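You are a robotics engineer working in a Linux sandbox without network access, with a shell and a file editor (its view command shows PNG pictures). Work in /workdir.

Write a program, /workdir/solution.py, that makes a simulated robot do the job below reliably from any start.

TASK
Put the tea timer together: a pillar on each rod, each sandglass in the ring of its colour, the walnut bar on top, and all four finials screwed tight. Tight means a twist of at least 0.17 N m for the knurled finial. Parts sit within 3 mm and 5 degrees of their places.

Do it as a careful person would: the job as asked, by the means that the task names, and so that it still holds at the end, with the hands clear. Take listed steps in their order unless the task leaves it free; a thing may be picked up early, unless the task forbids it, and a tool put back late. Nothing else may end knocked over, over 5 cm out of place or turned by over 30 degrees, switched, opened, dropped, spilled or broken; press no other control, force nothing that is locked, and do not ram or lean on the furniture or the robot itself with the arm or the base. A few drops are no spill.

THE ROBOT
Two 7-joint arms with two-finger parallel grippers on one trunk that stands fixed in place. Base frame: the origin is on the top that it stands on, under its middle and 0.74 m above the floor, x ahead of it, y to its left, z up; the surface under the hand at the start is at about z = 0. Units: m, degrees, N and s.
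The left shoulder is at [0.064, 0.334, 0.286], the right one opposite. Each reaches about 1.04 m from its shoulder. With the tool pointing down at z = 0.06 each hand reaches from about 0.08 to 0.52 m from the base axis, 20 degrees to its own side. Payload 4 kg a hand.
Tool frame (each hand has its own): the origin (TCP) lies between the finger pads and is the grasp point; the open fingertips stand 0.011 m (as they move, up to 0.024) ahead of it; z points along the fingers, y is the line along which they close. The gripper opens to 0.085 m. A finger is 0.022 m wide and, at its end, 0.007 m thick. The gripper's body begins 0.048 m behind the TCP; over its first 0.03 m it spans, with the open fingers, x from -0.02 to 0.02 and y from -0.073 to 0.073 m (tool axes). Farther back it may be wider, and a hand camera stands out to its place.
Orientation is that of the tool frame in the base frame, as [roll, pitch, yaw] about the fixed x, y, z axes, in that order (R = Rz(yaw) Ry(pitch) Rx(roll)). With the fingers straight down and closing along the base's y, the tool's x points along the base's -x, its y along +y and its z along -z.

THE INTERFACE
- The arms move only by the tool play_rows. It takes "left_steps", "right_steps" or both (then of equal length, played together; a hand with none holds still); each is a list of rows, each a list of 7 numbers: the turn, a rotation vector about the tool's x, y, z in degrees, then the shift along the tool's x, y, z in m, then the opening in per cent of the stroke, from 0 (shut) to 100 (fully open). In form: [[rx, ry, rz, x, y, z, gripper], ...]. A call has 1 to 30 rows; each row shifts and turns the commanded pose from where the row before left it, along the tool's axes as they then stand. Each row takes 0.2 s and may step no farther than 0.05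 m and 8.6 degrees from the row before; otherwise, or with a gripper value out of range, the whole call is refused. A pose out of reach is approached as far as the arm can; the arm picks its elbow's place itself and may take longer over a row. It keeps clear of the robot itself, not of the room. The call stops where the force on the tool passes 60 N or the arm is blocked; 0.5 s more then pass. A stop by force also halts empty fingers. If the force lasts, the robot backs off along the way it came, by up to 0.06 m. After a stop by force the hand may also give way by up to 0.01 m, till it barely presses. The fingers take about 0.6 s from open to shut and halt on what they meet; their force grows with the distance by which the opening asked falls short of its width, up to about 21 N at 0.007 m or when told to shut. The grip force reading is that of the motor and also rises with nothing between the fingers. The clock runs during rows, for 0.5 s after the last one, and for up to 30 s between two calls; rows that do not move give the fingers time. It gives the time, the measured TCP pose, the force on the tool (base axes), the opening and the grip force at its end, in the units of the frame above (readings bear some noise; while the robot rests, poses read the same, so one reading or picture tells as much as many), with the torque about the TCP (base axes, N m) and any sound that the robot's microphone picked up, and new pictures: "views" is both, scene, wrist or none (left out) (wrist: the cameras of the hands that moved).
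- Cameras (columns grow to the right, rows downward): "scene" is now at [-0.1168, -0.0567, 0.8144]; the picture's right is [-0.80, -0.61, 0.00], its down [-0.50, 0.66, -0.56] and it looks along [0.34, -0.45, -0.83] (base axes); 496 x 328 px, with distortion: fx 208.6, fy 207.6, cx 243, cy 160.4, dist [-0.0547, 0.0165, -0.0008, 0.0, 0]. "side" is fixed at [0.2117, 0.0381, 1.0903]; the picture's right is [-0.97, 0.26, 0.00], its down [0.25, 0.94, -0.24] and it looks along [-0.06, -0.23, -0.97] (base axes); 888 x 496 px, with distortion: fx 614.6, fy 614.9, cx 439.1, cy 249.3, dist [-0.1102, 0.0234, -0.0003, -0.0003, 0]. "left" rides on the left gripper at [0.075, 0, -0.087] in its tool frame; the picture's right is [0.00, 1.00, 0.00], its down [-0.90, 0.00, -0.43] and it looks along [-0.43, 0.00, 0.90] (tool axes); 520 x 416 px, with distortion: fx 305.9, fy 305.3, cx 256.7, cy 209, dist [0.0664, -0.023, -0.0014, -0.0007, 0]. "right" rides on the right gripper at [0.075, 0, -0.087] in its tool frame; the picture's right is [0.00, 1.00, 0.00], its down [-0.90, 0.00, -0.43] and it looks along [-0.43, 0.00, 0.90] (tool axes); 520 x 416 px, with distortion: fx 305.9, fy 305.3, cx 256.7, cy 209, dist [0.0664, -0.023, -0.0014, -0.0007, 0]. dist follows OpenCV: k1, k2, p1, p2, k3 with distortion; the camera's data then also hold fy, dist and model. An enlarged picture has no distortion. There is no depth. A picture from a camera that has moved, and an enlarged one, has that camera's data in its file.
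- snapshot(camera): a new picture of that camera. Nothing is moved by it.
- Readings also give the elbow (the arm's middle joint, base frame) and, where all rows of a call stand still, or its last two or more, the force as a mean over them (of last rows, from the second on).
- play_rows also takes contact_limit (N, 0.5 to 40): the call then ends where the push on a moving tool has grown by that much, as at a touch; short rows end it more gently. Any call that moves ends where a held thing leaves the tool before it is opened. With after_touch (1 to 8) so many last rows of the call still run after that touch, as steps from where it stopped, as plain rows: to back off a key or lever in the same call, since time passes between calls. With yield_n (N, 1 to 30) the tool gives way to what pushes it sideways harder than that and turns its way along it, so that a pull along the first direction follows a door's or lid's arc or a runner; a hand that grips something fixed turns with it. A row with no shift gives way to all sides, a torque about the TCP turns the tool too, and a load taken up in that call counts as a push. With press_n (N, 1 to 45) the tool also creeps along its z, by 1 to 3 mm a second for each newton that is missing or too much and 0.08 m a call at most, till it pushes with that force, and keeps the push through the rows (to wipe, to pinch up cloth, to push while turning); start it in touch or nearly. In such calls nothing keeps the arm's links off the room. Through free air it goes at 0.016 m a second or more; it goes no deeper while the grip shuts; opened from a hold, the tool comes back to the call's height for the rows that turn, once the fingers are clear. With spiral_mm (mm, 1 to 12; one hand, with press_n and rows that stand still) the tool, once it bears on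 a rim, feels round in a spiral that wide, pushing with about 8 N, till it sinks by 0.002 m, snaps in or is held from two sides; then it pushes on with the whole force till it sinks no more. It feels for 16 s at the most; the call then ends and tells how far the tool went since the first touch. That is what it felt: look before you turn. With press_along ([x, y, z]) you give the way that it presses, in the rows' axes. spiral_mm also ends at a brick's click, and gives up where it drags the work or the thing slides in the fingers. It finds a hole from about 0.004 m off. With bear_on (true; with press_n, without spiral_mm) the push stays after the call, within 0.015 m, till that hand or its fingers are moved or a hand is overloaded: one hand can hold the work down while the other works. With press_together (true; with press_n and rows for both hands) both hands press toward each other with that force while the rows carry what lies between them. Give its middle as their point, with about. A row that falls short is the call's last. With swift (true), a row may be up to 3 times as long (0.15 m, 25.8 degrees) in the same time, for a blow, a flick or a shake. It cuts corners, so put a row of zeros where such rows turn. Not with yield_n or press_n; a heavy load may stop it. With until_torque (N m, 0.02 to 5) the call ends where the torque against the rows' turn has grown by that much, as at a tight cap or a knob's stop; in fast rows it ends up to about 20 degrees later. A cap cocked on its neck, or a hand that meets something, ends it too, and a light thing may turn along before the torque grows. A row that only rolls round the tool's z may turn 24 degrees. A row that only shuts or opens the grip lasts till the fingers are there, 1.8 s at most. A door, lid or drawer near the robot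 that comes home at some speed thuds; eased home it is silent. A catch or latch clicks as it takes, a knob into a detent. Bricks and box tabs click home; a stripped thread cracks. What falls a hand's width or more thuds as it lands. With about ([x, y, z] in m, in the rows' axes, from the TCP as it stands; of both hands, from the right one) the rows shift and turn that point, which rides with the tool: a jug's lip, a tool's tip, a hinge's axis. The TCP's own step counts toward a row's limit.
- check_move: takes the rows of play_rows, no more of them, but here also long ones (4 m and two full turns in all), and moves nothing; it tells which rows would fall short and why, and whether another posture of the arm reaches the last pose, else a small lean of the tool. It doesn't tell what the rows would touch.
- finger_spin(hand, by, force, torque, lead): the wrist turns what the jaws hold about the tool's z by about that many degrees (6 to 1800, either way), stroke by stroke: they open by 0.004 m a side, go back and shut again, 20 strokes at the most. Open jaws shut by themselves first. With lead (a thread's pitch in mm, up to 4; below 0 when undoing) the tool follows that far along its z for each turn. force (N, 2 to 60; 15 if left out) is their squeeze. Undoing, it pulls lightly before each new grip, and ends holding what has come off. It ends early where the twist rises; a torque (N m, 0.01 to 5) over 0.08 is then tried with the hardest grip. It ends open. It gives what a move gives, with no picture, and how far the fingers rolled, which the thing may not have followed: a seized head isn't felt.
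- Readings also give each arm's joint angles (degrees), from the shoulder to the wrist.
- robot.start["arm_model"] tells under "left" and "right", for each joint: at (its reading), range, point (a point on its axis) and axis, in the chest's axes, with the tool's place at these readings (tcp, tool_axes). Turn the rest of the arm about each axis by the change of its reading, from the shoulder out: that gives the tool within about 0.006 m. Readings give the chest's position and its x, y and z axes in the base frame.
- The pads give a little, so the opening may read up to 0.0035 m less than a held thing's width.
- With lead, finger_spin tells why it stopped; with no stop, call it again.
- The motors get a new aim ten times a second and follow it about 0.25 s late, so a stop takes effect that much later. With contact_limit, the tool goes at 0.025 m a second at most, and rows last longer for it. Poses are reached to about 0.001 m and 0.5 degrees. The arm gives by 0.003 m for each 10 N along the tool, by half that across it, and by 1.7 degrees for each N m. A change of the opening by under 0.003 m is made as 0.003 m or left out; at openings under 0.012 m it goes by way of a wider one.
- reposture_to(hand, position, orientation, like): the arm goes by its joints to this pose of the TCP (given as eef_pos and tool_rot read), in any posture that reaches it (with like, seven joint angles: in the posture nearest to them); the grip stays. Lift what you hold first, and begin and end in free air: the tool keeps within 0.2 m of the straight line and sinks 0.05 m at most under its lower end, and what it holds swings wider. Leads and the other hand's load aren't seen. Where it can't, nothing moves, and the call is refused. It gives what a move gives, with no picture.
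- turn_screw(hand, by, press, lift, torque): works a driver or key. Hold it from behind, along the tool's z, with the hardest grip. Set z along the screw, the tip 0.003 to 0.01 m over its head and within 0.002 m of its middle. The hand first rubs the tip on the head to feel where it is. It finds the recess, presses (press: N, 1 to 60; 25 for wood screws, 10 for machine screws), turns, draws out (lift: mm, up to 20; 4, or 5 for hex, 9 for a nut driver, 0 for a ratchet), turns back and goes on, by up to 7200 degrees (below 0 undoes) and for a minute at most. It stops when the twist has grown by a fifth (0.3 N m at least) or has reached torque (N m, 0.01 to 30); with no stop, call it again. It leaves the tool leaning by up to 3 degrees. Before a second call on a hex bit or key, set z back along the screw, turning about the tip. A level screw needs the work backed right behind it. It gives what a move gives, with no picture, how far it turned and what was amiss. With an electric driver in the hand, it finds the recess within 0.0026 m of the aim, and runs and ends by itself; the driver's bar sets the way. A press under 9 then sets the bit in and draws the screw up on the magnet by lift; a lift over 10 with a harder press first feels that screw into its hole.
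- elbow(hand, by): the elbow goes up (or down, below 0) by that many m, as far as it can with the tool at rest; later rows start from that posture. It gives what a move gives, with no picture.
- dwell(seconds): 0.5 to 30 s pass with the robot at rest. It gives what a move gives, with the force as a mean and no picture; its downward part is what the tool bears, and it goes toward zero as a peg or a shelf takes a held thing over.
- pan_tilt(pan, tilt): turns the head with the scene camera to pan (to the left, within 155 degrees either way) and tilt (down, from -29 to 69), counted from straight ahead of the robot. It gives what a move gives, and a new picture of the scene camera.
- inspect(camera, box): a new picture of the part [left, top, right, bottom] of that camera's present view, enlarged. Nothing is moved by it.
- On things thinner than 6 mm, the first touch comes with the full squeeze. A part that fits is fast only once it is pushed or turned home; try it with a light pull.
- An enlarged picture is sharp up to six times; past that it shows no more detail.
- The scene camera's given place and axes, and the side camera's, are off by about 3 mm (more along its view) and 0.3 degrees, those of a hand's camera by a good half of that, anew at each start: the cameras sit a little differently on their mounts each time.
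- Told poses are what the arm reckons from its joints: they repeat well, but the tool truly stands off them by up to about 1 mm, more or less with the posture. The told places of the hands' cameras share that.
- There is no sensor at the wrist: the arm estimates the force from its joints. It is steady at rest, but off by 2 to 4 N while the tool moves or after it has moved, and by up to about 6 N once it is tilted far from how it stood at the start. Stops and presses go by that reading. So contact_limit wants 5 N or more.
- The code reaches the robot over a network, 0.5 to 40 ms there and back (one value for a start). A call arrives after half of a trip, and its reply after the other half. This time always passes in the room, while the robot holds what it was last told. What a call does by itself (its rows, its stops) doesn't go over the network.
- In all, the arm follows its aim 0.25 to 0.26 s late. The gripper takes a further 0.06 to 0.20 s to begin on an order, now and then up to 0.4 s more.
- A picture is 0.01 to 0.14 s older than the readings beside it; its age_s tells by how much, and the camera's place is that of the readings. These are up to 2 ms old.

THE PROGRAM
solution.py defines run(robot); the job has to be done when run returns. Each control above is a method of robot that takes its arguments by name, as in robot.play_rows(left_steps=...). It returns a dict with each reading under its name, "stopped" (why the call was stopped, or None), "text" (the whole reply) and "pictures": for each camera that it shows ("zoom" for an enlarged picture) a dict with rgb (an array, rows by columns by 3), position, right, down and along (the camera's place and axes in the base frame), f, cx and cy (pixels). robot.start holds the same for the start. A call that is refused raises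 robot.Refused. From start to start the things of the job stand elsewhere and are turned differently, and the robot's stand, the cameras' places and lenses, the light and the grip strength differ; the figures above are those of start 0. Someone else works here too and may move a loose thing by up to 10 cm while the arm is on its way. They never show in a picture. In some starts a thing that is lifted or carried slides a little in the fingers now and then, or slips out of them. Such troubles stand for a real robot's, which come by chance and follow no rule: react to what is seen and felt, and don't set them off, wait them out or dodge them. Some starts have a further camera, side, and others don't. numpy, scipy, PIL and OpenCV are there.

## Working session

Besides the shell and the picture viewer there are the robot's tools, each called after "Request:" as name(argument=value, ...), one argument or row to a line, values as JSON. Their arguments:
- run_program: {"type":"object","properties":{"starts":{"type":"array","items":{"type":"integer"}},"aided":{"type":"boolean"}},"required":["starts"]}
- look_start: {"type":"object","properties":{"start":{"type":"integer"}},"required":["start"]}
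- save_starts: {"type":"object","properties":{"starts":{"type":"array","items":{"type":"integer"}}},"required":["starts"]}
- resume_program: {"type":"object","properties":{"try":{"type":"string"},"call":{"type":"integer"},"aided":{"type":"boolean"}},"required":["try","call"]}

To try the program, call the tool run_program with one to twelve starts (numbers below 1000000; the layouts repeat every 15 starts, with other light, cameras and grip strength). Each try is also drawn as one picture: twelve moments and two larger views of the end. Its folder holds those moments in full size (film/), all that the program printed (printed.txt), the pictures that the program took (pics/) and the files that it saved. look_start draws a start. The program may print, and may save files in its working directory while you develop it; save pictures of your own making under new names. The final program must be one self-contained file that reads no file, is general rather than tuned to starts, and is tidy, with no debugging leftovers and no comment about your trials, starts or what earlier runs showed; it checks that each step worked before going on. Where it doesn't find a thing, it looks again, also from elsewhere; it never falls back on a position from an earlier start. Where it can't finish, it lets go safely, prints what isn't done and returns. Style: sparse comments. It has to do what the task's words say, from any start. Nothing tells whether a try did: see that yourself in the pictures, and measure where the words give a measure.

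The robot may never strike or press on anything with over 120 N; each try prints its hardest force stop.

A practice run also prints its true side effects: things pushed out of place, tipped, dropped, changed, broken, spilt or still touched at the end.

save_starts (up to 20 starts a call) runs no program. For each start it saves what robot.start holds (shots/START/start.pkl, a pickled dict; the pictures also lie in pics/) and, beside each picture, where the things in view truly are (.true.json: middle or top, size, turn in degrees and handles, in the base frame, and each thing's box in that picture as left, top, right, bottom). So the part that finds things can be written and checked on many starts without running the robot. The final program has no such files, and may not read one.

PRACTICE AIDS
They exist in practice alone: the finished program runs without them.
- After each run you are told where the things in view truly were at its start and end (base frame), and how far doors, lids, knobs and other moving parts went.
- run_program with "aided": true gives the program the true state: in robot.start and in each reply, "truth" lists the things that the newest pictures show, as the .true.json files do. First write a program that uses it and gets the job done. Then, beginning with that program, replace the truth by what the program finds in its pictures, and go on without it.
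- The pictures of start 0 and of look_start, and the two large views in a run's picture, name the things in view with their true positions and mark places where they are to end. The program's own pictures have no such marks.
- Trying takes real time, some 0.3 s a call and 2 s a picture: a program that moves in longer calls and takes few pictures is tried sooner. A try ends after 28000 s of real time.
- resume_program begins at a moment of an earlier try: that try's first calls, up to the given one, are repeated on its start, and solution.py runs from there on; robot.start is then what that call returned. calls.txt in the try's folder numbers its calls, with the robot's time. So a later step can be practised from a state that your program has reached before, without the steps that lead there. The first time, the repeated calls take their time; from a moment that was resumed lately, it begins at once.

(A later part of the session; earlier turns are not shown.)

Request:
run_program(
  starts=[30,31,32,33,34,35,36,37,38,39,40,41],
  aided=true,
)

```text
start 30: the program ran to its end; ended at 1122 s after 690 calls; force stops 0; side effects: none; picture: runs/023_start30/film.png
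truly, at the start (base frame, m): brass pillar middle [0.069, -0.222, 0.055], turned -41.0 degrees; brass pillar middle [0.108, -0.178, 0.055], turned -41.0 degrees; brass pillar middle [0.146, -0.135, 0.055], turned -41.0 degrees; brass pillar middle [0.184, -0.091, 0.055], turned -41.0 degrees; green sandglass middle [0.135, -0.03, 0.048], turned -67.0 degrees; yellow sandglass middle [-0.08, -0.229, 0.048], turned -60.0 degrees; red sandglass middle [0.03, -0.125, 0.048], turned -44.0 degrees; walnut top bar middle [0.482, -0.443, 0.021], turned -53.0 degrees; knurled finial middle [0.33, -0.534, 0.013], turned -64.0 degrees; knurled finial middle [0.437, -0.581, 0.013], turned -29.0 degrees; knurled finial middle [0.266, -0.465, 0.013], turned -46.0 degrees; knurled finial middle [0.306, -0.594, 0.013], turned -58.0 degrees; bar rest middle [0.482, -0.443, 0.007], turned -53.0 degrees; marble timer base middle [0.251, -0.308, 0.067], turned -45.0 degrees; pillar holder middle [0.127, -0.157, 0.016], turned -41.0 degrees
truly, at the end (base frame, m): brass pillar middle [0.273, -0.329, 0.067], turned 169.0 degrees; brass pillar middle [0.23, -0.286, 0.067], turned -146.0 degrees; brass pillar middle [0.188, -0.244, 0.067], turned 41.0 degrees; brass pillar middle [0.315, -0.371, 0.067], turned -109.0 degrees; green sandglass middle [0.21, -0.265, 0.065], turned -37.0 degrees; yellow sandglass middle [0.252, -0.308, 0.065], turned 22.0 degrees; red sandglass middle [0.294, -0.351, 0.065], turned -149.0 degrees; walnut top bar middle [0.252, -0.308, 0.116], turned -45.0 degrees; knurled finial middle [0.273, -0.329, 0.135], turned -33.0 degrees; knurled finial middle [0.315, -0.372, 0.135], turned -25.0 degrees; knurled finial middle [0.188, -0.244, 0.135], turned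 3.0 degrees; knurled finial middle [0.23, -0.286, 0.135], turned -7.0 degrees; marble timer base middle [0.252, -0.308, 0.067], turned -45.0 degrees; pillar holder middle [0.127, -0.157, 0.016], turned -41.0 degrees; bar rest middle [0.482, -0.443, 0.007], turned -53.0 degrees; copper pipe middle [-0.152, 0.025, 0.108], turned -45.0 degrees
The tea timer is put together.
calls 690 cpu 53 0.22 0.22 0.22 .0.22

start 31: the program ran to its end; ended at 1160 s after 706 calls; force stops 0; side effects: none; picture: runs/023_start31/film.png
truly, at the start (base frame, m): brass pillar middle [0.087, 0.185, 0.055], turned -90.0 degrees; brass pillar middle [0.145, 0.185, 0.055], turned -90.0 degrees; brass pillar middle [0.203, 0.185, 0.055], turned -90.0 degrees; brass pillar middle [0.261, 0.185, 0.055], turned -90.0 degrees; green sandglass middle [0.141, 0.377, 0.048], turned -95.0 degrees; yellow sandglass middle [0.014, 0.196, 0.048], turned -106.0 degrees; red sandglass middle [0.219, 0.341, 0.048], turned -82.0 degrees; walnut top bar middle [0.313, -0.286, 0.021], turned -92.0 degrees; knurled finial middle [-0.023, -0.102, 0.013], turned -72.0 degrees; knurled finial middle [0.01, -0.25, 0.013], turned -108.0 degrees; knurled finial middle [0.169, -0.198, 0.013], turned -84.0 degrees; knurled finial middle [0.246, -0.142, 0.013], turned -127.0 degrees; teak slat middle [0.335, 0.655, 0.021], turned -90.0 degrees; teak slat middle [0.26, 0.655, 0.021], turned -90.0 degrees; slat rest middle [0.26, 0.655, 0.007], turned -90.0 degrees; dark drilled slat middle [0.185, 0.655, 0.021], turned -90.0 degrees
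truly, at the end (base frame, m): brass pillar middle [0.16, 0.037, 0.067], turned 38.0 degrees; brass pillar middle [0.161, -0.023, 0.067], turned -75.0 degrees; brass pillar middle [0.161, 0.098, 0.067], turned -90.0 degrees; brass pillar middle [0.16, -0.082, 0.067], turned -83.0 degrees; green sandglass middle [0.16, 0.067, 0.065], turned 160.0 degrees; yellow sandglass middle [0.16, 0.008, 0.065], turned 103.0 degrees; red sandglass middle [0.16, -0.053, 0.065], turned 61.0 degrees; walnut top bar middle [0.161, 0.008, 0.116], turned -90.0 degrees; knurled finial middle [0.16, 0.097, 0.135], turned -96.0 degrees; knurled finial middle [0.16, 0.037, 0.135], turned 55.0 degrees; knurled finial middle [0.16, -0.023, 0.135], turned -87.0 degrees; knurled finial middle [0.161, -0.083, 0.135], turned -162.0 degrees; marble timer base middle [0.16, 0.007, 0.067], turned -90.0 degrees; pillar holder middle [0.174, 0.185, 0.016], turned -90.0 degrees; bar rest middle [0.313, -0.286, 0.007], turned -92.0 degrees
The tea timer is put together.
calls 703 cpu 95 0.22 0.22 0.22 0.22 
55:gauge pillar True [-0.8  0.   2.5] [-0.  0. -0.]; 204:gauge green sandglass True [-4.3 -0.4  2.2] [ 0. -3. -0.]; 209:jam green sandglass 5.0; 217:jam green sandglass 5.0; 218:spiral; 278:jam finial 2.7; 591:Blocked reposture_to was refused: it found no way there; nothing moved; 593:Blocked reposture_to was refused: it found no way there; nothing moved; 595:Blocked reposture_to was refused: it found no way there; nothing moved

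start 32: the program ran to its end; ended at 1150 s after 714 calls; force stops 0; side effects: none; picture: runs/023_start32/film.png
truly, at the start (base frame, m): brass pillar middle [0.078, -0.186, 0.055], turned -42.0 degrees; brass pillar middle [0.117, -0.143, 0.055], turned -42.0 degrees; brass pillar middle [0.156, -0.1, 0.055], turned -42.0 degrees; brass pillar middle [0.194, -0.057, 0.055], turned -42.0 degrees; green sandglass middle [0.129, 0.037, 0.048], turned -17.0 degrees; yellow sandglass middle [-0.009, -0.278, 0.048], turned -16.0 degrees; red sandglass middle [0.067, -0.062, 0.048], turned -56.0 degrees; walnut top bar middle [0.48, -0.426, 0.021], turned -62.0 degrees; knurled finial middle [0.297, -0.477, 0.013], turned -77.0 degrees; knurled finial middle [0.458, -0.562, 0.013], turned -45.0 degrees; knurled finial middle [0.331, -0.539, 0.013], turned -20.0 degrees; knurled finial middle [0.262, -0.518, 0.013], turned -46.0 degrees; bar rest middle [0.48, -0.426, 0.007], turned -62.0 degrees; marble timer base middle [0.251, -0.308, 0.067], turned -45.0 degrees
truly, at the end (base frame, m): brass pillar middle [0.273, -0.329, 0.067], turned -80.0 degrees; brass pillar middle [0.23, -0.286, 0.067], turned -43.0 degrees; brass pillar middle [0.189, -0.243, 0.067], turned 32.0 degrees; brass pillar middle [0.315, -0.371, 0.067], turned -110.0 degrees; green sandglass middle [0.21, -0.265, 0.065], turned -11.0 degrees; yellow sandglass middle [0.252, -0.308, 0.065], turned 146.0 degrees; red sandglass middle [0.294, -0.351, 0.065], turned 176.0 degrees; walnut top bar middle [0.251, -0.308, 0.116], turned -45.0 degrees; knurled finial middle [0.188, -0.244, 0.135], turned -26.0 degrees; knurled finial middle [0.315, -0.371, 0.135],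 turned 22.0 degrees; knurled finial middle [0.23, -0.286, 0.135], turned 29.0 degrees; knurled finial middle [0.273, -0.329, 0.135], turned 3.0 degrees; marble timer base middle [0.252, -0.307, 0.067], turned -45.0 degrees; pillar holder middle [0.136, -0.122, 0.016], turned -42.0 degrees; bar rest middle [0.48, -0.426, 0.007], turned -62.0 degrees; copper pipe middle [-0.152, 0.025, 0.108], turned -45.0 degrees
The tea timer is put together.
calls 714 cpu 61 0.22 0.22 0.22 .0.22 
214:gauge yellow sandglass True [-0.3  0.6  4.4] [-0.  2.  0.]; 227:gauge yellow sandglass True [-4.2 -0.1 -1.1] [ 0. -6.  0.]; 232:jam yellow sandglass 5.4; 233:spiral; 235:jam yellow sandglass 4.9; 237:gauge yellow sandglass True [ 4.1 -0.2 -4.6] [ 0.  2. -0.]

start 33: the program ran to its end; ended at 1409 s after 844 calls; force stops 0; side effects: none; picture: runs/023_start33/film.png
truly, at the start (base frame, m): brass pillar middle [0.064, -0.192, 0.055], turned -50.0 degrees; brass pillar middle [0.108, -0.155, 0.055], turned -50.0 degrees; brass pillar middle [0.153, -0.118, 0.055], turned -50.0 degrees; brass pillar middle [0.198, -0.081, 0.055], turned -50.0 degrees; green sandglass middle [0.172, 0.019, 0.048], turned -40.0 degrees; yellow sandglass middle [0.002, -0.155, 0.048], turned -61.0 degrees; red sandglass middle [0.066, -0.094, 0.048], turned -24.0 degrees; walnut top bar middle [0.514, -0.344, 0.021], turned -81.0 degrees; knurled finial middle [0.225, -0.52, 0.013], turned -56.0 degrees; knurled finial middle [0.316, -0.63, 0.013], turned -78.0 degrees; knurled finial middle [0.312, -0.465, 0.013], turned -44.0 degrees; knurled finial middle [0.396, -0.529, 0.013], turned -37.0 degrees; bar rest middle [0.514, -0.344, 0.007], turned -81.0 degrees; marble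 timer base middle [0.251, -0.308, 0.067], turned -45.0 degrees; pillar holder middle [0.131, -0.136, 0.016], turned -50.0 degrees
truly, at the end (base frame, m): brass pillar middle [0.189, -0.244, 0.066], turned -128.0 degrees; brass pillar middle [0.23, -0.286, 0.066], turned 26.0 degrees; brass pillar middle [0.272, -0.33, 0.066], turned -118.0 degrees; brass pillar middle [0.314, -0.373, 0.066], turned -126.0 degrees; green sandglass middle [0.21, -0.265, 0.065], turned -4.0 degrees; yellow sandglass middle [0.252, -0.308, 0.065], turned -12.0 degrees; red sandglass middle [0.294, -0.352, 0.065], turned -143.0 degrees; walnut top bar middle [0.252, -0.308, 0.116], turned -46.0 degrees; knurled finial middle [0.231, -0.286, 0.135], turned -11.0 degrees; knurled finial middle [0.314, -0.373, 0.135], turned -67.0 degrees; knurled finial middle [0.189, -0.243, 0.135], turned 10.0 degrees; knurled finial middle [0.272, -0.329, 0.135], turned -21.0 degrees; marble timer base middle [0.252, -0.308, 0.067], turned -46.0 degrees; pillar holder middle [0.131, -0.136, 0.016], turned -50.0 degrees; bar rest middle [0.514, -0.344, 0.007], turned -81.0 degrees; copper pipe middle [-0.152, 0.025, 0.108], turned -45.0 degrees
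The tea timer is put together.
calls 844 cpu 100 0.22 .0.22 ......0.12 .0.22 
186:gauge red sandglass True [-1.5 -1.3 10.8] [ 0. -2. -0.]; 281:jam finial 3.6; 286:jam finial 3.7; 287:spiral; 395:gauge finial True [-2.3 -0.3  2.2] [-0.  2.  0.]; 400:jam finial 2.9; 414:Trouble the finial is not in its place

start 34: the program ran to its end; ended at 359 s after 252 calls; force stops 0; side effects: none; picture: runs/023_start34/film.png
truly, at the start (base frame, m): brass pillar middle [0.078, -0.148, 0.055], turned -46.0 degrees; brass pillar middle [0.119, -0.107, 0.055], turned -46.0 degrees; brass pillar middle [0.161, -0.067, 0.055], turned -46.0 degrees; brass pillar middle [0.202, -0.026, 0.055], turned -46.0 degrees; green sandglass middle [0.099, 0.002, 0.048], turned -61.0 degrees; yellow sandglass middle [-0.022, -0.198, 0.048], turned -59.0 degrees; red sandglass middle [0.05, -0.221, 0.048], turned -17.0 degrees; walnut top bar middle [0.468, -0.348, 0.021], turned -62.0 degrees; knurled finial middle [0.221, -0.54, 0.013], turned -38.0 degrees; knurled finial middle [0.47, -0.547, 0.013], turned -54.0 degrees; knurled finial middle [0.363, -0.465, 0.013], turned -34.0 degrees; knurled finial middle [0.322, -0.556, 0.013], turned -70.0 degrees; bar rest middle [0.468, -0.348, 0.007], turned -62.0 degrees; marble timer base middle [0.251, -0.308, 0.067], turned -45.0 degrees
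truly, at the end (base frame, m): brass pillar middle [0.187, -0.243, 0.067], turned 7.0 degrees; brass pillar middle [0.229, -0.286, 0.067], turned -39.0 degrees; brass pillar middle [0.315, -0.371, 0.067], turned -120.0 degrees; brass pillar middle [0.101, -0.178, 0.008], turned -46.0 degrees; green sandglass middle [0.099, 0.002, 0.048], turned -61.0 degrees; yellow sandglass middle [-0.022, -0.198, 0.048], turned -59.0 degrees; red sandglass middle [0.05, -0.221, 0.048], turned -17.0 degrees; walnut top bar middle [0.468, -0.348, 0.021], turned -62.0 degrees; knurled finial middle [0.221, -0.54, 0.013], turned -38.0 degrees; knurled finial middle [0.47, -0.547, 0.013], turned -54.0 degrees; knurled finial middle [0.363, -0.465, 0.013], turned -34.0 degrees; knurled finial middle [0.322, -0.556, 0.013], turned -70.0 degrees; marble timer base middle [0.251, -0.308, 0.067], turned -45.0 degrees; pillar holder middle [0.14, -0.087, 0.016], turned -46.0 degrees; bar rest middle [0.468, -0.348, 0.007], turned -62.0 degrees
Traceback (most recent call last):
  File "solution.py", line 2193, in run
    try: _run(robot)
         ~~~~^^^^^^^
  File "solution.py", line 2055, in run
    job.assemble()
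    ~~~~~~~~~~~~^^
  File "solution.py", line 1717, in assemble
    self.recover(trouble)
    ~~~~~~~~~~~~^^^^^^^^^
  File "solution.py", line 2183, in recover
    if DEV['rec'] > MAX_REC or s.drive.reading['time_s'] > 3600: raise KeyError('DEV GUARD ' + str(t))
                                                                 ^^^^^^^^^^^^^^^^^^^^^^^^^^^^^^^^^^^^^
KeyError: 'DEV GUARD no way was found to bring a pillar to its place'

calls 252 cpu 116 
40:gauge pillar True [-0.6  0.2  2.6] [0. 0. 0.]; 71:Trouble the pillar slipped out of the fingers; 99:Trouble the pillar lay too hemmed in to be gripped

start 35: the program ran to its end; ended at 1207 s after 713 calls; force stops 0; side effects: none; picture: runs/023_start35/film.png
truly, at the start (base frame, m): brass pillar middle [0.136, -0.146, 0.055], turned -48.0 degrees; brass pillar middle [0.179, -0.108, 0.055], turned -48.0 degrees; brass pillar middle [0.222, -0.069, 0.055], turned -48.0 degrees; brass pillar middle [0.265, -0.03, 0.055], turned -48.0 degrees; green sandglass middle [0.043, -0.142, 0.048], turned -55.0 degrees; yellow sandglass middle [0.084, -0.219, 0.048], turned -61.0 degrees; red sandglass middle [0.093, -0.071, 0.048], turned -17.0 degrees; walnut top bar middle [0.524, -0.337, 0.021], turned -62.0 degrees; knurled finial middle [0.325, -0.543, 0.013], turned -53.0 degrees; knurled finial middle [0.396, -0.577, 0.013], turned -16.0 degrees; knurled finial middle [0.347, -0.467, 0.013], turned -9.0 degrees; knurled finial middle [0.441, -0.456, 0.013], turned -29.0 degrees; pillar holder middle [0.2, -0.088, 0.016], turned -48.0 degrees; bar rest middle [0.524, -0.337, 0.007], turned -62.0 degrees; marble timer base middle [0.251, -0.308, 0.067], turned -45.0 degrees
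truly, at the end (base frame, m): brass pillar middle [0.23, -0.287, 0.067], turned -41.0 degrees; brass pillar middle [0.272, -0.33, 0.067], turned -109.0 degrees; brass pillar middle [0.315, -0.372, 0.067], turned -117.0 degrees; brass pillar middle [0.189, -0.244, 0.067], turned 12.0 degrees; green sandglass middle [0.21, -0.266, 0.065], turned 34.0 degrees; yellow sandglass middle [0.251, -0.308, 0.065], turned -1.0 degrees; red sandglass middle [0.294, -0.351, 0.065], turned -145.0 degrees; walnut top bar middle [0.25, -0.308, 0.116], turned -45.0 degrees; knurled finial middle [0.23, -0.287, 0.135], turned -6.0 degrees; knurled finial middle [0.314, -0.372, 0.135], turned -26.0 degrees; knurled finial middle [0.188, -0.244, 0.135], turned 39.0 degrees; knurled finial middle [0.272, -0.329, 0.135], turned -84.0 degrees; marble timer base middle [0.251, -0.308, 0.067], turned -45.0 degrees; pillar holder middle [0.2, -0.088, 0.016], turned -48.0 degrees; bar rest middle [0.524, -0.337, 0.007], turned -62.0 degrees
The tea timer is put together.
calls 713 cpu 80 0.22 0.22 0.22 .0.22 
229:Trouble the red sandglass is not in its place

start 36: the program ran to its end; ended at 1425 s after 820 calls; force stops 0; side effects: none; picture: runs/023_start36/film.png
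truly, at the start (base frame, m): brass pillar middle [0.083, -0.186, 0.055], turned -41.0 degrees; brass pillar middle [0.121, -0.143, 0.055], turned -41.0 degrees; brass pillar middle [0.16, -0.099, 0.055], turned -41.0 degrees; brass pillar middle [0.198, -0.056, 0.055], turned -41.0 degrees; green sandglass middle [0.101, -0.027, 0.048], turned -38.0 degrees; yellow sandglass middle [-0.094, -0.178, 0.048], turned -79.0 degrees; red sandglass middle [0.033, -0.084, 0.048], turned -18.0 degrees; walnut top bar middle [0.525, -0.371, 0.021], turned -55.0 degrees; knurled finial middle [0.281, -0.563, 0.013], turned -80.0 degrees; knurled finial middle [0.245, -0.524, 0.013], turned -54.0 degrees; knurled finial middle [0.275, -0.467, 0.013], turned -76.0 degrees; knurled finial middle [0.406, -0.435, 0.013], turned -77.0 degrees; bar rest middle [0.525, -0.371, 0.007], turned -55.0 degrees; marble timer base middle [0.251, -0.308, 0.067], turned -45.0 degrees; pillar holder middle [0.141, -0.121, 0.016], turned -41.0 degrees
truly, at the end (base frame, m): brass pillar middle [0.188, -0.244, 0.066], turned -94.0 degrees; brass pillar middle [0.231, -0.287, 0.066], turned -35.0 degrees; brass pillar middle [0.272, -0.329, 0.066], turned -109.0 degrees; brass pillar middle [0.315, -0.372, 0.066], turned -110.0 degrees; green sandglass middle [0.21, -0.266, 0.065], turned -61.0 degrees; yellow sandglass middle [0.252, -0.309, 0.065], turned 25.0 degrees; red sandglass middle [0.294, -0.351, 0.065], turned -19.0 degrees; walnut top bar middle [0.252, -0.308, 0.116], turned -46.0 degrees; knurled finial middle [0.23, -0.287, 0.135], turned -53.0 degrees; knurled finial middle [0.272, -0.329, 0.135], turned -70.0 degrees; knurled finial middle [0.188, -0.244, 0.135], turned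 -53.0 degrees; knurled finial middle [0.314, -0.372, 0.135], turned -138.0 degrees; marble timer base middle [0.251, -0.308, 0.067], turned -45.0 degrees; pillar holder middle [0.141, -0.121, 0.016], turned -42.0 degrees; bar rest middle [0.526, -0.37, 0.007], turned -55.0 degrees; copper pipe middle [-0.152, 0.025, 0.108], turned -45.0 degrees
The tea timer is put together.
calls 820 cpu 64 0.22 ...0.18 .....0.18 ...0.18 
277:jam finial 4.8; 282:jam finial 2.9; 283:spiral

start 37: the program ran to its end; ended at 1180 s after 717 calls; force stops 0; side effects: none; picture: runs/023_start37/film.png
truly, at the start (base frame, m): brass pillar middle [0.12, -0.192, 0.055], turned -27.0 degrees; brass pillar middle [0.146, -0.14, 0.055], turned -27.0 degrees; brass pillar middle [0.173, -0.089, 0.055], turned -27.0 degrees; brass pillar middle [0.199, -0.037, 0.055], turned -27.0 degrees; green sandglass middle [0.086, 0.021, 0.048], turned -12.0 degrees; yellow sandglass middle [-0.02, -0.21, 0.048], turned -17.0 degrees; red sandglass middle [0.029, -0.091, 0.048], turned -73.0 degrees; walnut top bar middle [0.502, -0.33, 0.021], turned -8.0 degrees; knurled finial middle [0.194, -0.483, 0.013], turned -62.0 degrees; knurled finial middle [0.303, -0.598, 0.013], turned -60.0 degrees; knurled finial middle [0.365, -0.45, 0.013], turned -19.0 degrees; knurled finial middle [0.252, -0.545, 0.013], turned -50.0 degrees; bar rest middle [0.502, -0.33, 0.007], turned -8.0 degrees; marble timer base middle [0.251, -0.308, 0.067], turned -45.0 degrees
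truly, at the end (base frame, m): brass pillar middle [0.23, -0.287, 0.067], turned -140.0 degrees; brass pillar middle [0.273, -0.329, 0.067], turned -95.0 degrees; brass pillar middle [0.315, -0.372, 0.067], turned -110.0 degrees; brass pillar middle [0.188, -0.243, 0.067], turned 40.0 degrees; green sandglass middle [0.21, -0.265, 0.065], turned -57.0 degrees; yellow sandglass middle [0.251, -0.308, 0.065], turned 43.0 degrees; red sandglass middle [0.294, -0.35, 0.065], turned 127.0 degrees; walnut top bar middle [0.251, -0.308, 0.116], turned -45.0 degrees; knurled finial middle [0.188, -0.244, 0.135], turned 9.0 degrees; knurled finial middle [0.315, -0.372, 0.135], turned -33.0 degrees; knurled finial middle [0.23, -0.286, 0.135], turned 11.0 degrees; knurled finial middle [0.273, -0.329, 0.135], turned -41.0 degrees; marble timer base middle [0.252, -0.308, 0.067], turned -45.0 degrees; pillar holder middle [0.16, -0.115, 0.016], turned -27.0 degrees; bar rest middle [0.502, -0.33, 0.007], turned -8.0 degrees; copper pipe middle [-0.152, 0.025, 0.108], turned -45.0 degrees
The tea timer is put together.
calls 717 cpu 59 0.22 0.22 0.22 .0.22 
192:gauge red sandglass True [-4.2  0.   0.7] [-0. -3.  0.]; 287:jam finial 2.0; 295:jam finial 2.5; 296:spiral

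start 38: the program ran to its end; ended at 1301 s after 778 calls; force stops 0; side effects: none; picture: runs/023_start38/film.png
truly, at the start (base frame, m): brass pillar middle [0.078, 0.195, 0.055], turned -91.0 degrees; brass pillar middle [0.136, 0.193, 0.055], turned -91.0 degrees; brass pillar middle [0.194, 0.192, 0.055], turned -91.0 degrees; brass pillar middle [0.252, 0.19, 0.055], turned -91.0 degrees; green sandglass middle [0.335, 0.291, 0.048], turned -72.0 degrees; yellow sandglass middle [-0.009, 0.286, 0.048], turned -104.0 degrees; red sandglass middle [0.175, 0.334, 0.048], turned -107.0 degrees; walnut top bar middle [0.236, -0.26, 0.021], turned -88.0 degrees; knurled finial middle [-0.027, -0.114, 0.013], turned -96.0 degrees; knurled finial middle [0.007, -0.196, 0.013], turned -117.0 degrees; knurled finial middle [0.084, -0.163, 0.013], turned -54.0 degrees; knurled finial middle [0.132, -0.167, 0.013], turned -81.0 degrees; teak slat middle [0.335, 0.655, 0.021], turned -90.0 degrees; teak slat middle [0.26, 0.655, 0.021], turned -90.0 degrees; slat rest middle [0.26, 0.655, 0.007], turned -90.0 degrees; marble timer base middle [0.16, 0.005, 0.067], turned -90.0 degrees
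truly, at the end (base frame, m): brass pillar middle [0.161, -0.082, 0.067], turned 31.0 degrees; brass pillar middle [0.162, -0.022, 0.067], turned -77.0 degrees; green sandglass middle [0.162, 0.067, 0.065], turned -148.0 degrees; yellow sandglass middle [0.162, 0.007, 0.065], turned -59.0 degrees; red sandglass middle [0.162, -0.052, 0.065], turned -2.0 degrees; walnut top bar middle [0.162, 0.007, 0.116], turned -90.0 degrees; knurled finial middle [0.162, 0.038, 0.135], turned -143.0 degrees; knurled finial middle [0.162, -0.082, 0.135], turned 21.0 degrees; knurled finial middle [0.162, -0.022, 0.135], turned 0.0 degrees; knurled finial middle [0.162, 0.098, 0.135], turned 67.0 degrees; marble timer base middle [0.162, 0.008, 0.067], turned -90.0 degrees; pillar holder middle [0.165, 0.193, 0.016], turned -91.0 degrees; bar rest middle [0.236, -0.26, 0.007], turned -88.0 degrees; copper pipe middle [0.11, 0.525, 0.108], turned -90.0 degrees
The tea timer is put together.
calls 778 cpu 132 0.22 0.22 0.22 0.22 
188:Trouble the red sandglass is not in its place; 398:Trouble the finial slipped out of the fingers; 568:jam finial 4.1; 573:jam finial 3.9; 574:spiral

start 39: the program ran to its end; ended at 1623 s after 908 calls; force stops 0; side effects: none; picture: runs/023_start39/film.png
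truly, at the start (base frame, m): brass pillar middle [0.06, 0.16, 0.055], turned -94.0 degrees; brass pillar middle [0.118, 0.155, 0.055], turned -94.0 degrees; brass pillar middle [0.176, 0.151, 0.055], turned -94.0 degrees; brass pillar middle [0.234, 0.146, 0.055], turned -94.0 degrees; green sandglass middle [0.308, 0.173, 0.048], turned -63.0 degrees; yellow sandglass middle [0.035, 0.248, 0.048], turned -118.0 degrees; red sandglass middle [0.194, 0.269, 0.048], turned -64.0 degrees; walnut top bar middle [0.292, -0.303, 0.021], turned -88.0 degrees; knurled finial middle [0.065, -0.189, 0.013], turned -88.0 degrees; knurled finial middle [0.02, -0.259, 0.013], turned -101.0 degrees; knurled finial middle [0.124, -0.265, 0.013], turned -54.0 degrees; knurled finial middle [0.068, -0.254, 0.013], turned -76.0 degrees; bar rest middle [0.292, -0.303, 0.007], turned -88.0 degrees; teak slat middle [0.335, 0.555, 0.021], turned -90.0 degrees; copper pipe middle [0.11, 0.425, 0.108], turned -90.0 degrees; teak slat middle [0.26, 0.555, 0.021], turned -90.0 degrees
truly, at the end (base frame, m): brass pillar middle [0.16, -0.062, 0.066], turned -64.0 degrees; brass pillar middle [0.16, -0.002, 0.066], turned -83.0 degrees; brass pillar middle [0.16, -0.122, 0.066], turned -110.0 degrees; brass pillar middle [0.159, -0.183, 0.066], turned -125.0 degrees; green sandglass middle [0.16, -0.032, 0.065], turned -116.0 degrees; yellow sandglass middle [0.159, -0.093, 0.065], turned -96.0 degrees; red sandglass middle [0.16, -0.152, 0.065], turned -4.0 degrees; walnut top bar middle [0.159, -0.093, 0.116], turned -91.0 degrees; knurled finial middle [0.16, -0.063, 0.135], turned 35.0 degrees; knurled finial middle [0.16, -0.003, 0.135], turned -1.0 degrees; knurled finial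 middle [0.159, -0.183, 0.135], turned -85.0 degrees; knurled finial middle [0.159, -0.123, 0.135], turned 130.0 degrees; marble timer base middle [0.159, -0.093, 0.067], turned -90.0 degrees; bar rest middle [0.293, -0.303, 0.007], turned -88.0 degrees; pillar holder middle [0.147, 0.153, 0.016], turned -94.0 degrees; copper pipe middle [0.11, 0.425, 0.108], turned -90.0 degrees
The tea timer is put together.
calls 908 cpu 84 ......0.12 ....0.18 ...0.18 ......0.12 
45:gauge pillar True [-1.2  0.2  4.3] [ 0. -0.  0.]; 241:moved finial [ 0.065 -0.189 -0.   ] [-0.046 -0.024  0.   ]; 429:gauge finial True [-1.1  0.   1.6] [ 0. -6.  0.]; 737:gauge finial True [-2.2  0.1  2.5] [ 0. -3.  0.]; 748:jam finial 4.3; 750:gauge finial True [-0.3 -0.2 -1.5] [ 0. -9.  0.]

start 40: the program ran to its end; ended at 1137 s after 691 calls; force stops 0; side effects: none; picture: runs/023_start40/film.png
truly, at the start (base frame, m): brass pillar middle [0.107, -0.181, 0.055], turned -42.0 degrees; brass pillar middle [0.146, -0.138, 0.055], turned -42.0 degrees; brass pillar middle [0.186, -0.095, 0.055], turned -42.0 degrees; brass pillar middle [0.225, -0.052, 0.055], turned -42.0 degrees; green sandglass middle [0.114, -0.019, 0.048], turned -38.0 degrees; yellow sandglass middle [-0.084, -0.209, 0.048], turned -23.0 degrees; red sandglass middle [0.079, -0.077, 0.048], turned -33.0 degrees; walnut top bar middle [0.543, -0.436, 0.021], turned -37.0 degrees; knurled finial middle [0.259, -0.529, 0.013], turned -40.0 degrees; knurled finial middle [0.315, -0.459, 0.013], turned -59.0 degrees; knurled finial middle [0.4, -0.483, 0.013], turned -59.0 degrees; knurled finial middle [0.372, -0.445, 0.013], turned -18.0 degrees; bar rest middle [0.543, -0.436, 0.007], turned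 -37.0 degrees; pillar holder middle [0.166, -0.116, 0.016], turned -42.0 degrees; marble timer base middle [0.251, -0.308, 0.067], turned -45.0 degrees
truly, at the end (base frame, m): brass pillar middle [0.23, -0.285, 0.067], turned -160.0 degrees; brass pillar middle [0.272, -0.329, 0.067], turned -110.0 degrees; brass pillar middle [0.314, -0.371, 0.067], turned -111.0 degrees; brass pillar middle [0.188, -0.243, 0.067], turned 24.0 degrees; green sandglass middle [0.209, -0.264, 0.065], turned -61.0 degrees; yellow sandglass middle [0.251, -0.307, 0.065], turned 67.0 degrees; red sandglass middle [0.294, -0.35, 0.065], turned -161.0 degrees; walnut top bar middle [0.251, -0.307, 0.116], turned -45.0 degrees; knurled finial middle [0.188, -0.243, 0.135], turned 8.0 degrees; knurled finial middle [0.272, -0.328, 0.135], turned -63.0 degrees; knurled finial middle [0.314, -0.371, 0.135], turned -53.0 degrees; knurled finial middle [0.23, -0.285, 0.135], turned 12.0 degrees; marble timer base middle [0.251, -0.307, 0.067], turned -45.0 degrees; pillar holder middle [0.166, -0.116, 0.016], turned -42.0 degrees; copper pipe middle [-0.152, 0.025, 0.108], turned -45.0 degrees; bar rest middle [0.543, -0.436, 0.007], turned -37.0 degrees
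The tea timer is put together.
calls 691 cpu 58 0.22 0.22 0.22 .0.22 
70:gauge pillar True [-0.6  0.2  2.9] [-0.  0. -0.]; 118:gauge pillar True [-1.   0.2  3.8] [ 0. -0.  0.]; 123:jam pillar 71.9; 130:jam pillar 41.5; 131:spiral; 260:jam finial 4.6; 372:jam finial 3.4

start 41: the program ran to its end; ended at 1469 s after 826 calls; force stops 0; side effects: none; picture: runs/023_start41/film.png
truly, at the start (base frame, m): brass pillar middle [0.079, 0.191, 0.055], turned -89.0 degrees; brass pillar middle [0.137, 0.192, 0.055], turned -89.0 degrees; brass pillar middle [0.195, 0.193, 0.055], turned -89.0 degrees; brass pillar middle [0.253, 0.194, 0.055], turned -89.0 degrees; green sandglass middle [0.314, 0.26, 0.048], turned -91.0 degrees; yellow sandglass middle [0.187, 0.328, 0.048], turned -73.0 degrees; red sandglass middle [0.242, 0.283, 0.048], turned -91.0 degrees; walnut top bar middle [0.276, -0.225, 0.021], turned -104.0 degrees; knurled finial middle [0.02, -0.116, 0.013], turned -61.0 degrees; knurled finial middle [0.048, -0.186, 0.013], turned -63.0 degrees; knurled finial middle [0.152, -0.165, 0.013], turned -114.0 degrees; knurled finial middle [0.17, -0.313, 0.013], turned -76.0 degrees; marble timer base middle [0.16, 0.005, 0.067], turned -90.0 degrees; pillar holder middle [0.166, 0.193, 0.016], turned -89.0 degrees; teak slat middle [0.335, 0.655, 0.021], turned -90.0 degrees; copper pipe middle [0.11, 0.525, 0.108], turned -90.0 degrees
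truly, at the end (base frame, m): brass pillar middle [0.161, -0.021, 0.067], turned 23.0 degrees; brass pillar middle [0.161, 0.039, 0.067], turned 8.0 degrees; brass pillar middle [0.161, 0.1, 0.066], turned -75.0 degrees; brass pillar middle [0.161, -0.081, 0.067], turned 6.0 degrees; green sandglass middle [0.161, 0.069, 0.065], turned -152.0 degrees; yellow sandglass middle [0.161, 0.01, 0.065], turned 39.0 degrees; red sandglass middle [0.16, -0.051, 0.065], turned -84.0 degrees; walnut top bar middle [0.16, 0.009, 0.116], turned -90.0 degrees; knurled finial middle [0.161, -0.021, 0.135], turned -39.0 degrees; knurled finial middle [0.161, 0.039, 0.135], turned 15.0 degrees; knurled finial middle [0.161, -0.081, 0.135], turned -139.0 degrees; knurled finial middle [0.161, 0.099, 0.135], turned -88.0 degrees; pillar holder middle [0.166, 0.193, 0.016], turned -89.0 degrees; marble timer base middle [0.161, 0.009, 0.067], turned -90.0 degrees; bar rest middle [0.276, -0.225, 0.007], turned -104.0 degrees; copper pipe middle [0.11, 0.525, 0.108], turned -90.0 degrees
The tea timer is put together.
calls 826 cpu 157 0.22 0.22 ...0.18 0.22 
49:Trouble the pillar slipped out of the fingers; 103:Trouble the pillar slipped out of the fingers; 137:Trouble the pillar slipped out of the fingers; 594:gauge finial True [-3.3  0.   2.3] [-0. -1.  0.]; 596:gauge finial True [ 2.7  0.2 -2.5] [ 0.  0. -0.]
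```

```bash
cd /workdir; for s in 33 39 36 30; do echo == $s; grep -E "TWIST|PRESSED" runs/023_start$s/log.txt | sed 's/^ *//' | cut -c1-110; grep -m3 -E "play_rows.*gap 0.02[2-6]" runs/023_start$s/log.txt | cut -c1-10 >/dev/null; done
```

```text
== 33
TWIST right 0.22 True 97 [(39.0, 0.136), -45.0] [(-42.0, 0.135), -45.0]
PRESSED [(-68.0, 0.135), -45.0]
TWIST left 0.22 False 160 [(83.0, 0.136), -45.0] [(14.0, 0.135), -45.0]
TWIST left 0.22 True 2 [(14.0, 0.135), -45.0] [(14.0, 0.135), -45.0]
PRESSED [(-12.0, 0.135), -45.0]
TWIST right 0.22 False 160 [(101.0, 0.136), -45.0] [(13.0, 0.135), -45.0]
TWIST right 0.22 False 160 [(13.0, 0.135), -45.0] [(13.0, 0.135), -45.0]
TWIST right 0.22 False 160 [(13.0, 0.135), -45.0] [(12.0, 0.135), -45.0]
PRESSED [(-8.0, 0.135), -45.0]
PRESSED [(-13.0, 0.135), -45.0]
TWIST right 0.18 False 160 [(-13.0, 0.135), -45.0] [(-13.0, 0.135), -45.0]
TWIST right 0.18 False 160 [(-13.0, 0.135), -45.0] [(-13.0, 0.135), -45.0]
TWIST right 0.18 False 160 [(-13.0, 0.135), -45.0] [(-13.0, 0.135), -45.0]
PRESSED [(-16.0, 0.135), -46.0]
PRESSED [(-19.0, 0.135), -46.0]
TWIST right 0.12 True 0 [(-19.0, 0.135), -46.0] [(-19.0, 0.135), -46.0]
PRESSED [(-21.0, 0.135), -46.0]
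TWIST left 0.22 False 140 [(-120.0, 0.136), -46.0] [(100.0, 0.136), -46.0]
TWIST left 0.22 True 58 [(100.0, 0.136), -46.0] [(34.0, 0.135), -46.0]
PRESSED [(10.0, 0.135), -46.0]
== 39
TWIST left 0.22 False 93 [(167.0, 0.136), -90.0] [(78.0, 0.136), -90.0]
TWIST left 0.22 False 160 [(78.0, 0.136), -90.0] [(77.0, 0.136), -90.0]
TWIST left 0.22 False 160 [(77.0, 0.136), -90.0] [(77.0, 0.136), -90.0]
PRESSED [(50.0, 0.135), -90.0]
PRESSED [(44.0, 0.135), -90.0]
TWIST left 0.18 False 160 [(44.0, 0.135), -90.0] [(44.0, 0.135), -90.0]
TWIST left 0.18 False 160 [(44.0, 0.135), -90.0] [(44.0, 0.135), -90.0]
TWIST left 0.18 False 160 [(44.0, 0.135), -90.0] [(44.0, 0.135), -90.0]
PRESSED [(39.0, 0.135), -90.0]
PRESSED [(36.0, 0.135), -90.0]
TWIST left 0.12 True 1 [(36.0, 0.135), -90.0] [(36.0, 0.135), -90.0]
PRESSED [(33.0, 0.135), -90.0]
TWIST left 0.22 False 130 [(161.0, 0.136), -90.0] [(30.0, 0.136), -90.0]
TWIST left 0.22 False 130 [(30.0, 0.136), -90.0] [(-56.0, 0.135), -90.0]
TWIST left 0.22 False 130 [(-56.0, 0.135), -90.0] [(-55.0, 0.135), -90.0]
TWIST left 0.22 False 130 [(-55.0, 0.135), -90.0] [(-56.0, 0.135), -90.0]
PRESSED [(-77.0, 0.135), -90.0]
PRESSED [(-82.0, 0.135), -90.0]
TWIST left 0.18 True 38 [(-82.0, 0.135), -90.0] [(-82.0, 0.135), -90.0]
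PRESSED [(-86.0, 0.135), -90.0]
TWIST left 0.22 False 160 [(125.0, 0.136), -90.0] [(30.0, 0.135), -90.0]
TWIST left 0.22 False 160 [(30.0, 0.135), -90.0] [(30.0, 0.135), -90.0]
TWIST left 0.22 False 160 [(30.0, 0.135), -90.0] [(29.0, 0.135), -90.0]
PRESSED [(6.0, 0.135), -90.0]
PRESSED [(2.0, 0.135), -90.0]
TWIST left 0.18 True 42 [(2.0, 0.135), -90.0] [(2.0, 0.135), -90.0]
PRESSED [(-2.0, 0.135), -90.0]
TWIST right 0.22 False 160 [(-102.0, 0.136), -90.0] [(162.0, 0.135), -90.0]
TWIST right 0.22 False 160 [(162.0, 0.135), -90.0] [(162.0, 0.135), -90.0]
TWIST right 0.22 False 160 [(162.0, 0.135), -90.0] [(162.0, 0.135), -90.0]
PRESSED [(138.0, 0.135), -90.0]
PRESSED [(136.0, 0.135), -90.0]
TWIST right 0.18 False 160 [(136.0, 0.135), -90.0] [(136.0, 0.135), -90.0]
TWIST right 0.18 False 160 [(136.0, 0.135), -90.0] [(136.0, 0.135), -90.0]
TWIST right 0.18 False 160 [(136.0, 0.135), -90.0] [(136.0, 0.135), -90.0]
PRESSED [(133.0, 0.135), -90.0]
PRESSED [(131.0, 0.135), -90.0]
TWIST right 0.12 True 2 [(131.0, 0.135), -90.0] [(131.0, 0.135), -90.0]
PRESSED [(130.0, 0.135), -90.0]
== 36
TWIST right 0.22 True 102 [(-34.0, 0.136), -45.0] [(-113.0, 0.135), -45.0]
PRESSED [(-139.0, 0.135), -45.0]
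TWIST right 0.22 False 160 [(40.0, 0.136), -45.0] [(-38.0, 0.135), -45.0]
TWIST right 0.22 False 160 [(-38.0, 0.135), -45.0] [(-39.0, 0.135), -45.0]
TWIST right 0.22 False 160 [(-39.0, 0.135), -45.0] [(-39.0, 0.135), -45.0]
PRESSED [(-62.0, 0.135), -45.0]
PRESSED [(-67.0, 0.135), -45.0]
TWIST right 0.18 True 2 [(-67.0, 0.135), -45.0] [(-67.0, 0.135), -45.0]
PRESSED [(-71.0, 0.135), -45.0]
TWIST left 0.22 False 160 [(59.0, 0.136), -45.0] [(-25.0, 0.135), -45.0]
TWIST left 0.22 False 160 [(-25.0, 0.135), -45.0] [(-25.0, 0.135), -45.0]
TWIST left 0.22 False 160 [(-25.0, 0.135), -45.0] [(-26.0, 0.135), -45.0]
PRESSED [(-46.0, 0.135), -45.0]
PRESSED [(-50.0, 0.135), -45.0]
TWIST left 0.18 False 160 [(-50.0, 0.135), -45.0] [(-50.0, 0.135), -45.0]
TWIST left 0.18 False 160 [(-50.0, 0.135), -45.0] [(-50.0, 0.135), -45.0]
TWIST left 0.18 True 2 [(-50.0, 0.135), -45.0] [(-50.0, 0.135), -45.0]
PRESSED [(-53.0, 0.135), -45.0]
TWIST left 0.22 False 140 [(-180.0, 0.136), -45.0] [(40.0, 0.136), -45.0]
TWIST left 0.22 False 140 [(40.0, 0.136), -45.0] [(-25.0, 0.135), -45.0]
TWIST left 0.22 False 140 [(-25.0, 0.135), -45.0] [(-25.0, 0.135), -45.0]
PRESSED [(-46.0, 0.135), -45.0]
PRESSED [(-51.0, 0.135), -45.0]
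TWIST left 0.18 True 43 [(-51.0, 0.135), -45.0] [(-51.0, 0.135), -45.0]
PRESSED [(-53.0, 0.135), -45.0]
== 30
TWIST right 0.22 True 72 [(66.0, 0.136), -45.0] [(-21.0, 0.135), -45.0]
TWIST right 0.22 True 72 [(55.0, 0.136), -45.0] [(-28.0, 0.135), -45.0]
TWIST left 0.22 True 72 [(82.0, 0.136), -45.0] [(3.0, 0.135), -45.0]
TWIST left 0.22 False 140 [(-149.0, 0.136), -45.0] [(71.0, 0.136), -45.0]
TWIST left 0.22 True 57 [(71.0, 0.136), -45.0] [(4.0, 0.135), -45.0]
```

```bash
cd /workdir && cat ev.py; python3 ev.py 023_start34 68 140 | cut -c1-200 | head -80
```

```text
import re,sys
# ev.py RUN [from_call [to_call]] : compact story of a run
run=sys.argv[1]; lo,hi=(list(map(int,sys.argv[2:]))+[0,99999][len(sys.argv)-2:])[:2]; n=0; v=''; last=None
for l in open(f'/workdir/runs/{run}/log.txt'):
    l=re.sub(r'\s+',' ',l).strip(); l=re.sub(r'(\d\.\d{3})\d+',r'\1',l).replace('[ ','[')
    m=re.match(r'(\d+) [a-z_]+ [lr] ',l) or re.match(r'view\d+ call (\d+)',l)
    if m: n=int(m[1])
    if l.startswith('view'): v=l.split()[0][4:]
    if lo<=n<=hi and re.match(r'NEW|EVENT|< choose =|> rummage|> shove|UNEARTH|REFUSED|> doubt|track .* False',l):
        l=l.replace('< choose = ','C').replace('EVENT ','E ')[:170]
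        if l!=last: print(n,'v'+v,l)
        last=l
71 v21 E Trouble the pillar slipped out of the fingers
85 v25 > rummage([0.122 -0.155 0.008 ], 4)
93 v28 UNEARTH pillar [26, 27, 28] [0.122 -0.156 0.008] YES sc 0.70 tilt 90 true [0.124, -0.156, 0.008] tilt 90 yaw -46.0 err [-1. -0. -0.]
93 v28 > shove(<pillar [0.092 -0.186 0.008 ] tilt 90.0 yaw 134.2 sc 0.70/0.73>)
99 v28 E Trouble the pillar lay too hemmed in to be gripped
114 v32 > rummage([0.100 -0.178 0.008 ], 4)
121 v35 UNEARTH pillar [33, 34, 35] [0.1 -0.178 0.008] YES sc 0.61 tilt 90 true [0.101, -0.178, 0.008] tilt 90 yaw -46.0 err [-1. 0. -0.]
121 v35 > shove(<pillar [0.069 -0.207 0.008 ] tilt 90.0 yaw 134.0 sc 0.61/0.75>)
121 v35 C(<pillar [0.118 -0.107 0.012 ] tilt 0.3 yaw 44.4 sc 0.56/0.75>, plan(left,cost 1.0,lean 0), slot(pillar,-0.03), None) [2.1s]
```

```bash
cd /workdir && cat dv.py | head -60; cat t22.py; tail -30 runs/023_start34/log.txt | cut -c1-200 | grep -v "^ *File\|^ *\^\|~" | head -20; grep -h -o -i "sound[^]]*" runs/023*/log.txt | sort | uniq -c
```

```text
"""dev viewer: load(dir) -> list of shots; V(x) -> View; TH(x) -> things"""
from lib import *
def load(d): return pickle.load(open((d if d.startswith('/') else f'/workdir/runs/{d}')+'/shots.pkl','rb'))
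def V(x): return View(dict(x['pic'],rgb=cv2.imdecode(x['png'],1)[...,::-1]),x['balls'],x['solids'],x['gain'],x['correction'])
def TH(x): return [Thing(k,p,c) for k,p,c in x['things']]
def save(ims,cols=2,out='pics/a.png'):
    h=max(i.shape[0] for i in ims); w=max(i.shape[1] for i in ims); rows=-(-len(ims)//cols); M=np.zeros((rows*h,cols*w,3),np.uint8)
    for k,i in enumerate(ims): M[k//cols*h:k//cols*h+i.shape[0],k%cols*w:k%cols*w+i.shape[1]]=i
    Image.fromarray(M).save('/workdir/'+out)
def main():
    S=load(sys.argv[1]); ims=[]
    for a in sys.argv[2:]:
        mode=a.lstrip('0123456789-'); x=S[int(a[:len(a)-len(mode)])]; v=V(x)
        im=classes(v) if 'c' in mode else np.clip(v.rgb,0,255).astype(np.uint8) if 'r' in mode else draw(v,TH(x),k=2 if 'z' in mode else 1)
        if im.shape[1]>1100: im=cv2.resize(im,None,fx=1040/im.shape[1],fy=1040/im.shape[1],interpolation=cv2.INTER_AREA)
        ims.append(cv2.putText(np.ascontiguousarray(im),f"{a} {x['tag']} {x['camera']}",(4,14),0,.45,(255,255,0),1))
    save(ims,min(len(ims),3 if ims[0].shape[1]<600 else 2))
def rebuild(run,i,S=None):
    """Space and Ground as at shot i"""
    S=S or load(run); st=start(int(run.split('start')[1])%15); sp=Space([Arm(h,st) for h in('left','right')],st); g=Ground()
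    mapped=[k for k in range(i+1) if S[k]['tag'] in('search','calibrate','rummage','look_at')]
    for k in mapped:
        v=V(S[k]); sp.things=TH(S[min(k+1,len(S)-1)])
        if S[k]['camera']=='side': g.reset()
        g.vote(v,sp.solids()); g.add(v,sp.solids()); sp.fence(sp.things,g.edges())
    sp.things=TH(S[i]); sp.clutter=KDTree(g.clutter(sp)); return sp,g
if __name__=='__main__': main()
from dv import *
# feasibility of fallen parts: t22.py run kind n
run,kind,N=sys.argv[1],sys.argv[2],int(sys.argv[3]); S=load(run); i=[k for k,x in enumerate(S) if x['tag']=='take'][0]
sp,g=rebuild(run,i,S); del S; base=[t for t in sp.things if t.kind=='base'][0]; rng=np.random.default_rng(1)
J=Job.__new__(Job); J.space=sp; J.base=base; J.eyes=Eyes.__new__(Eyes); J.eyes.ground=g; J.eyes.space=sp
slots=[Slot("pillar","",(x,0,SLAB[2]),1) for x in RODS]+[Slot("glass",h,(x,0,.018),1) for h,x in RINGS.items()]+[Slot("bar","",(0,0,BAR_SEAT),1)]+[Slot("finial","",(x,0,THREAD_START),1) for x in RODS]
orig=[(t,t.pose) for t in sp.things]; known=sp.known; out=[]
class D:
    def grip(s,*a): raise KeyError
J.drive=D()
for n in range(N):
    for t,p in orig: t.pose=p
    free=[t for t,_ in orig]; mine=[s for s in slots if s.kind==kind]; last=mine[rng.integers(len(mine))]
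    for s in slots[:slots.index(mine[-1])+1]:
        t=[t for t in free if (t.kind,t.colour)==(s.kind,s.colour)][0]; free.remove(t)
        if s is last: me=t
        else: t.pose=J.goal(s)
    sol=sp.solids([me])+TRUNK_SOLIDS+[cylinder(frame(a.shoulder*[1,1,0]),.048,.3) for a in sp.arms]; home=me.at
    while True:
        p=(home+rng.uniform()*(J.goal(last)[:3,3]-home)+rng.normal(size=3)*.04)*[1,1,0]
        tilt=rng.choice(TILTS[kind][1:] if kind!='bar' else [0]); me.pose=frame(p+(WIDTH[kind]/2 if tilt else .0065)*UP-.002*(tilt>2)*UP,turn(2,rng.uniform(0,6.3))@turn(1,tilt))@frame(-HEIGHT[kind]/2*UP)
        if sp.thing_gap(balls_of(me),sol)>0 and g.holds(me,.02): break
    way=me.pose[:3,1]*.001; touch=''
    for _ in range(int(rng.uniform(0,120))*(tilt>0)):
        me.pose=shifted(me.pose,way)
        if not g.holds(me,.02): break
        if sp.thing_gap(balls_of(me),sol)<0.0005: touch='T'; break
    sp.known=known; sp.fence(sp.things,g.edges()); t0=time.time(); c=J.choose([me],[last])
    if c: r=('direct' if c[2] else 'relay%d'%np.degrees(np.arccos(c[3][2,2].round(3))))+f'{c[1].cost:5.1f}'
    else:
        pose=me.pose; O=[]
        for arm,stop,way in list(sp.shoves(me)):
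            me.pose=shifted(pose,way)
            if g.holds(me,.04): q=sp.transfers(me,[me.pose],20)[0]; O.append((stop.cost+(q.cost if q else 20),bool(q),np.linalg.norm(way)))
        me.pose=pose; r=('SHOVE %.0f %s %.2f'%min(O) if O else 'NONE')+str(me.middle[:2].round(2))
    out.append(f'{touch}{r} {time.time()-t0:.0f}s')
print(run,kind,' | '.join(out))
    track holder True sc 0.88/0.73 at [ 0.1396 -0.0871 -0.    ] d [-0.1  0.  -0. ] tilt 0.0 yaw 44.22
    track red sandglass True sc 0.81/0.87 at [ 0.0501 -0.2213 -0.    ] d [-0.1 -0.  -0. ] tilt 0.0
    track pillar True sc 0.60/0.88 at [ 0.0694 -0.2077  0.008 ] d [-0. -0. -0.] tilt 90.0
    missing [] clutter 2475 [0.5s]
    view73 call 252 right
    track base True sc 0.83/0.70 at [ 0.2508 -0.3079 -0.    ] d [-0.2 -0.2 -0. ] tilt 0.0 yaw -45.15
    track walnut bar True sc 0.79/0.71 at [ 0.4677 -0.3482  0.014 ] d [-0.  0. -0.] tilt 0.0 yaw 117.59
    track finial True sc 0.80/1.00 at [ 0.3628 -0.4648 -0.    ] d [ 0.1  0.1 -0. ] tilt 0.0
    track finial True sc 0.79/1.00 at [ 0.2204 -0.5402 -0.    ] d [ 0.   0.1 -0. ] tilt 0.0
    missing [] clutter 2475 [0.5s]
  > confirm(())
> choose((<pillar [ 0.0694 -0.2077  0.008 ] tilt 90.0 yaw 134.1 sc 0.61/0.75>), (slot(pillar,0.03)))
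> shove(<pillar [ 0.0694 -0.2077  0.008 ] tilt 90.0 yaw 134.1 sc 0.61/0.75>)
> choose((<pillar [ 0.0694 -0.2077  0.008 ] tilt 90.0 yaw 134.1 sc 0.61/0.75>), (slot(pillar,0.03)))
> let_go()
Traceback (most recent call last):
```

```bash
cd /workdir && grep -n "view6[89]\|view7[0-3]" runs/023_start34/log.txt; python3 dv.py 023_start34 70 33 34
```

```text
587:    view68 call 238 left
593:    view69 call 239 right
606:    view70 call 240 side
618:    view71 call 250 scene
621:    view72 call 251 left
627:    view73 call 252 right
```

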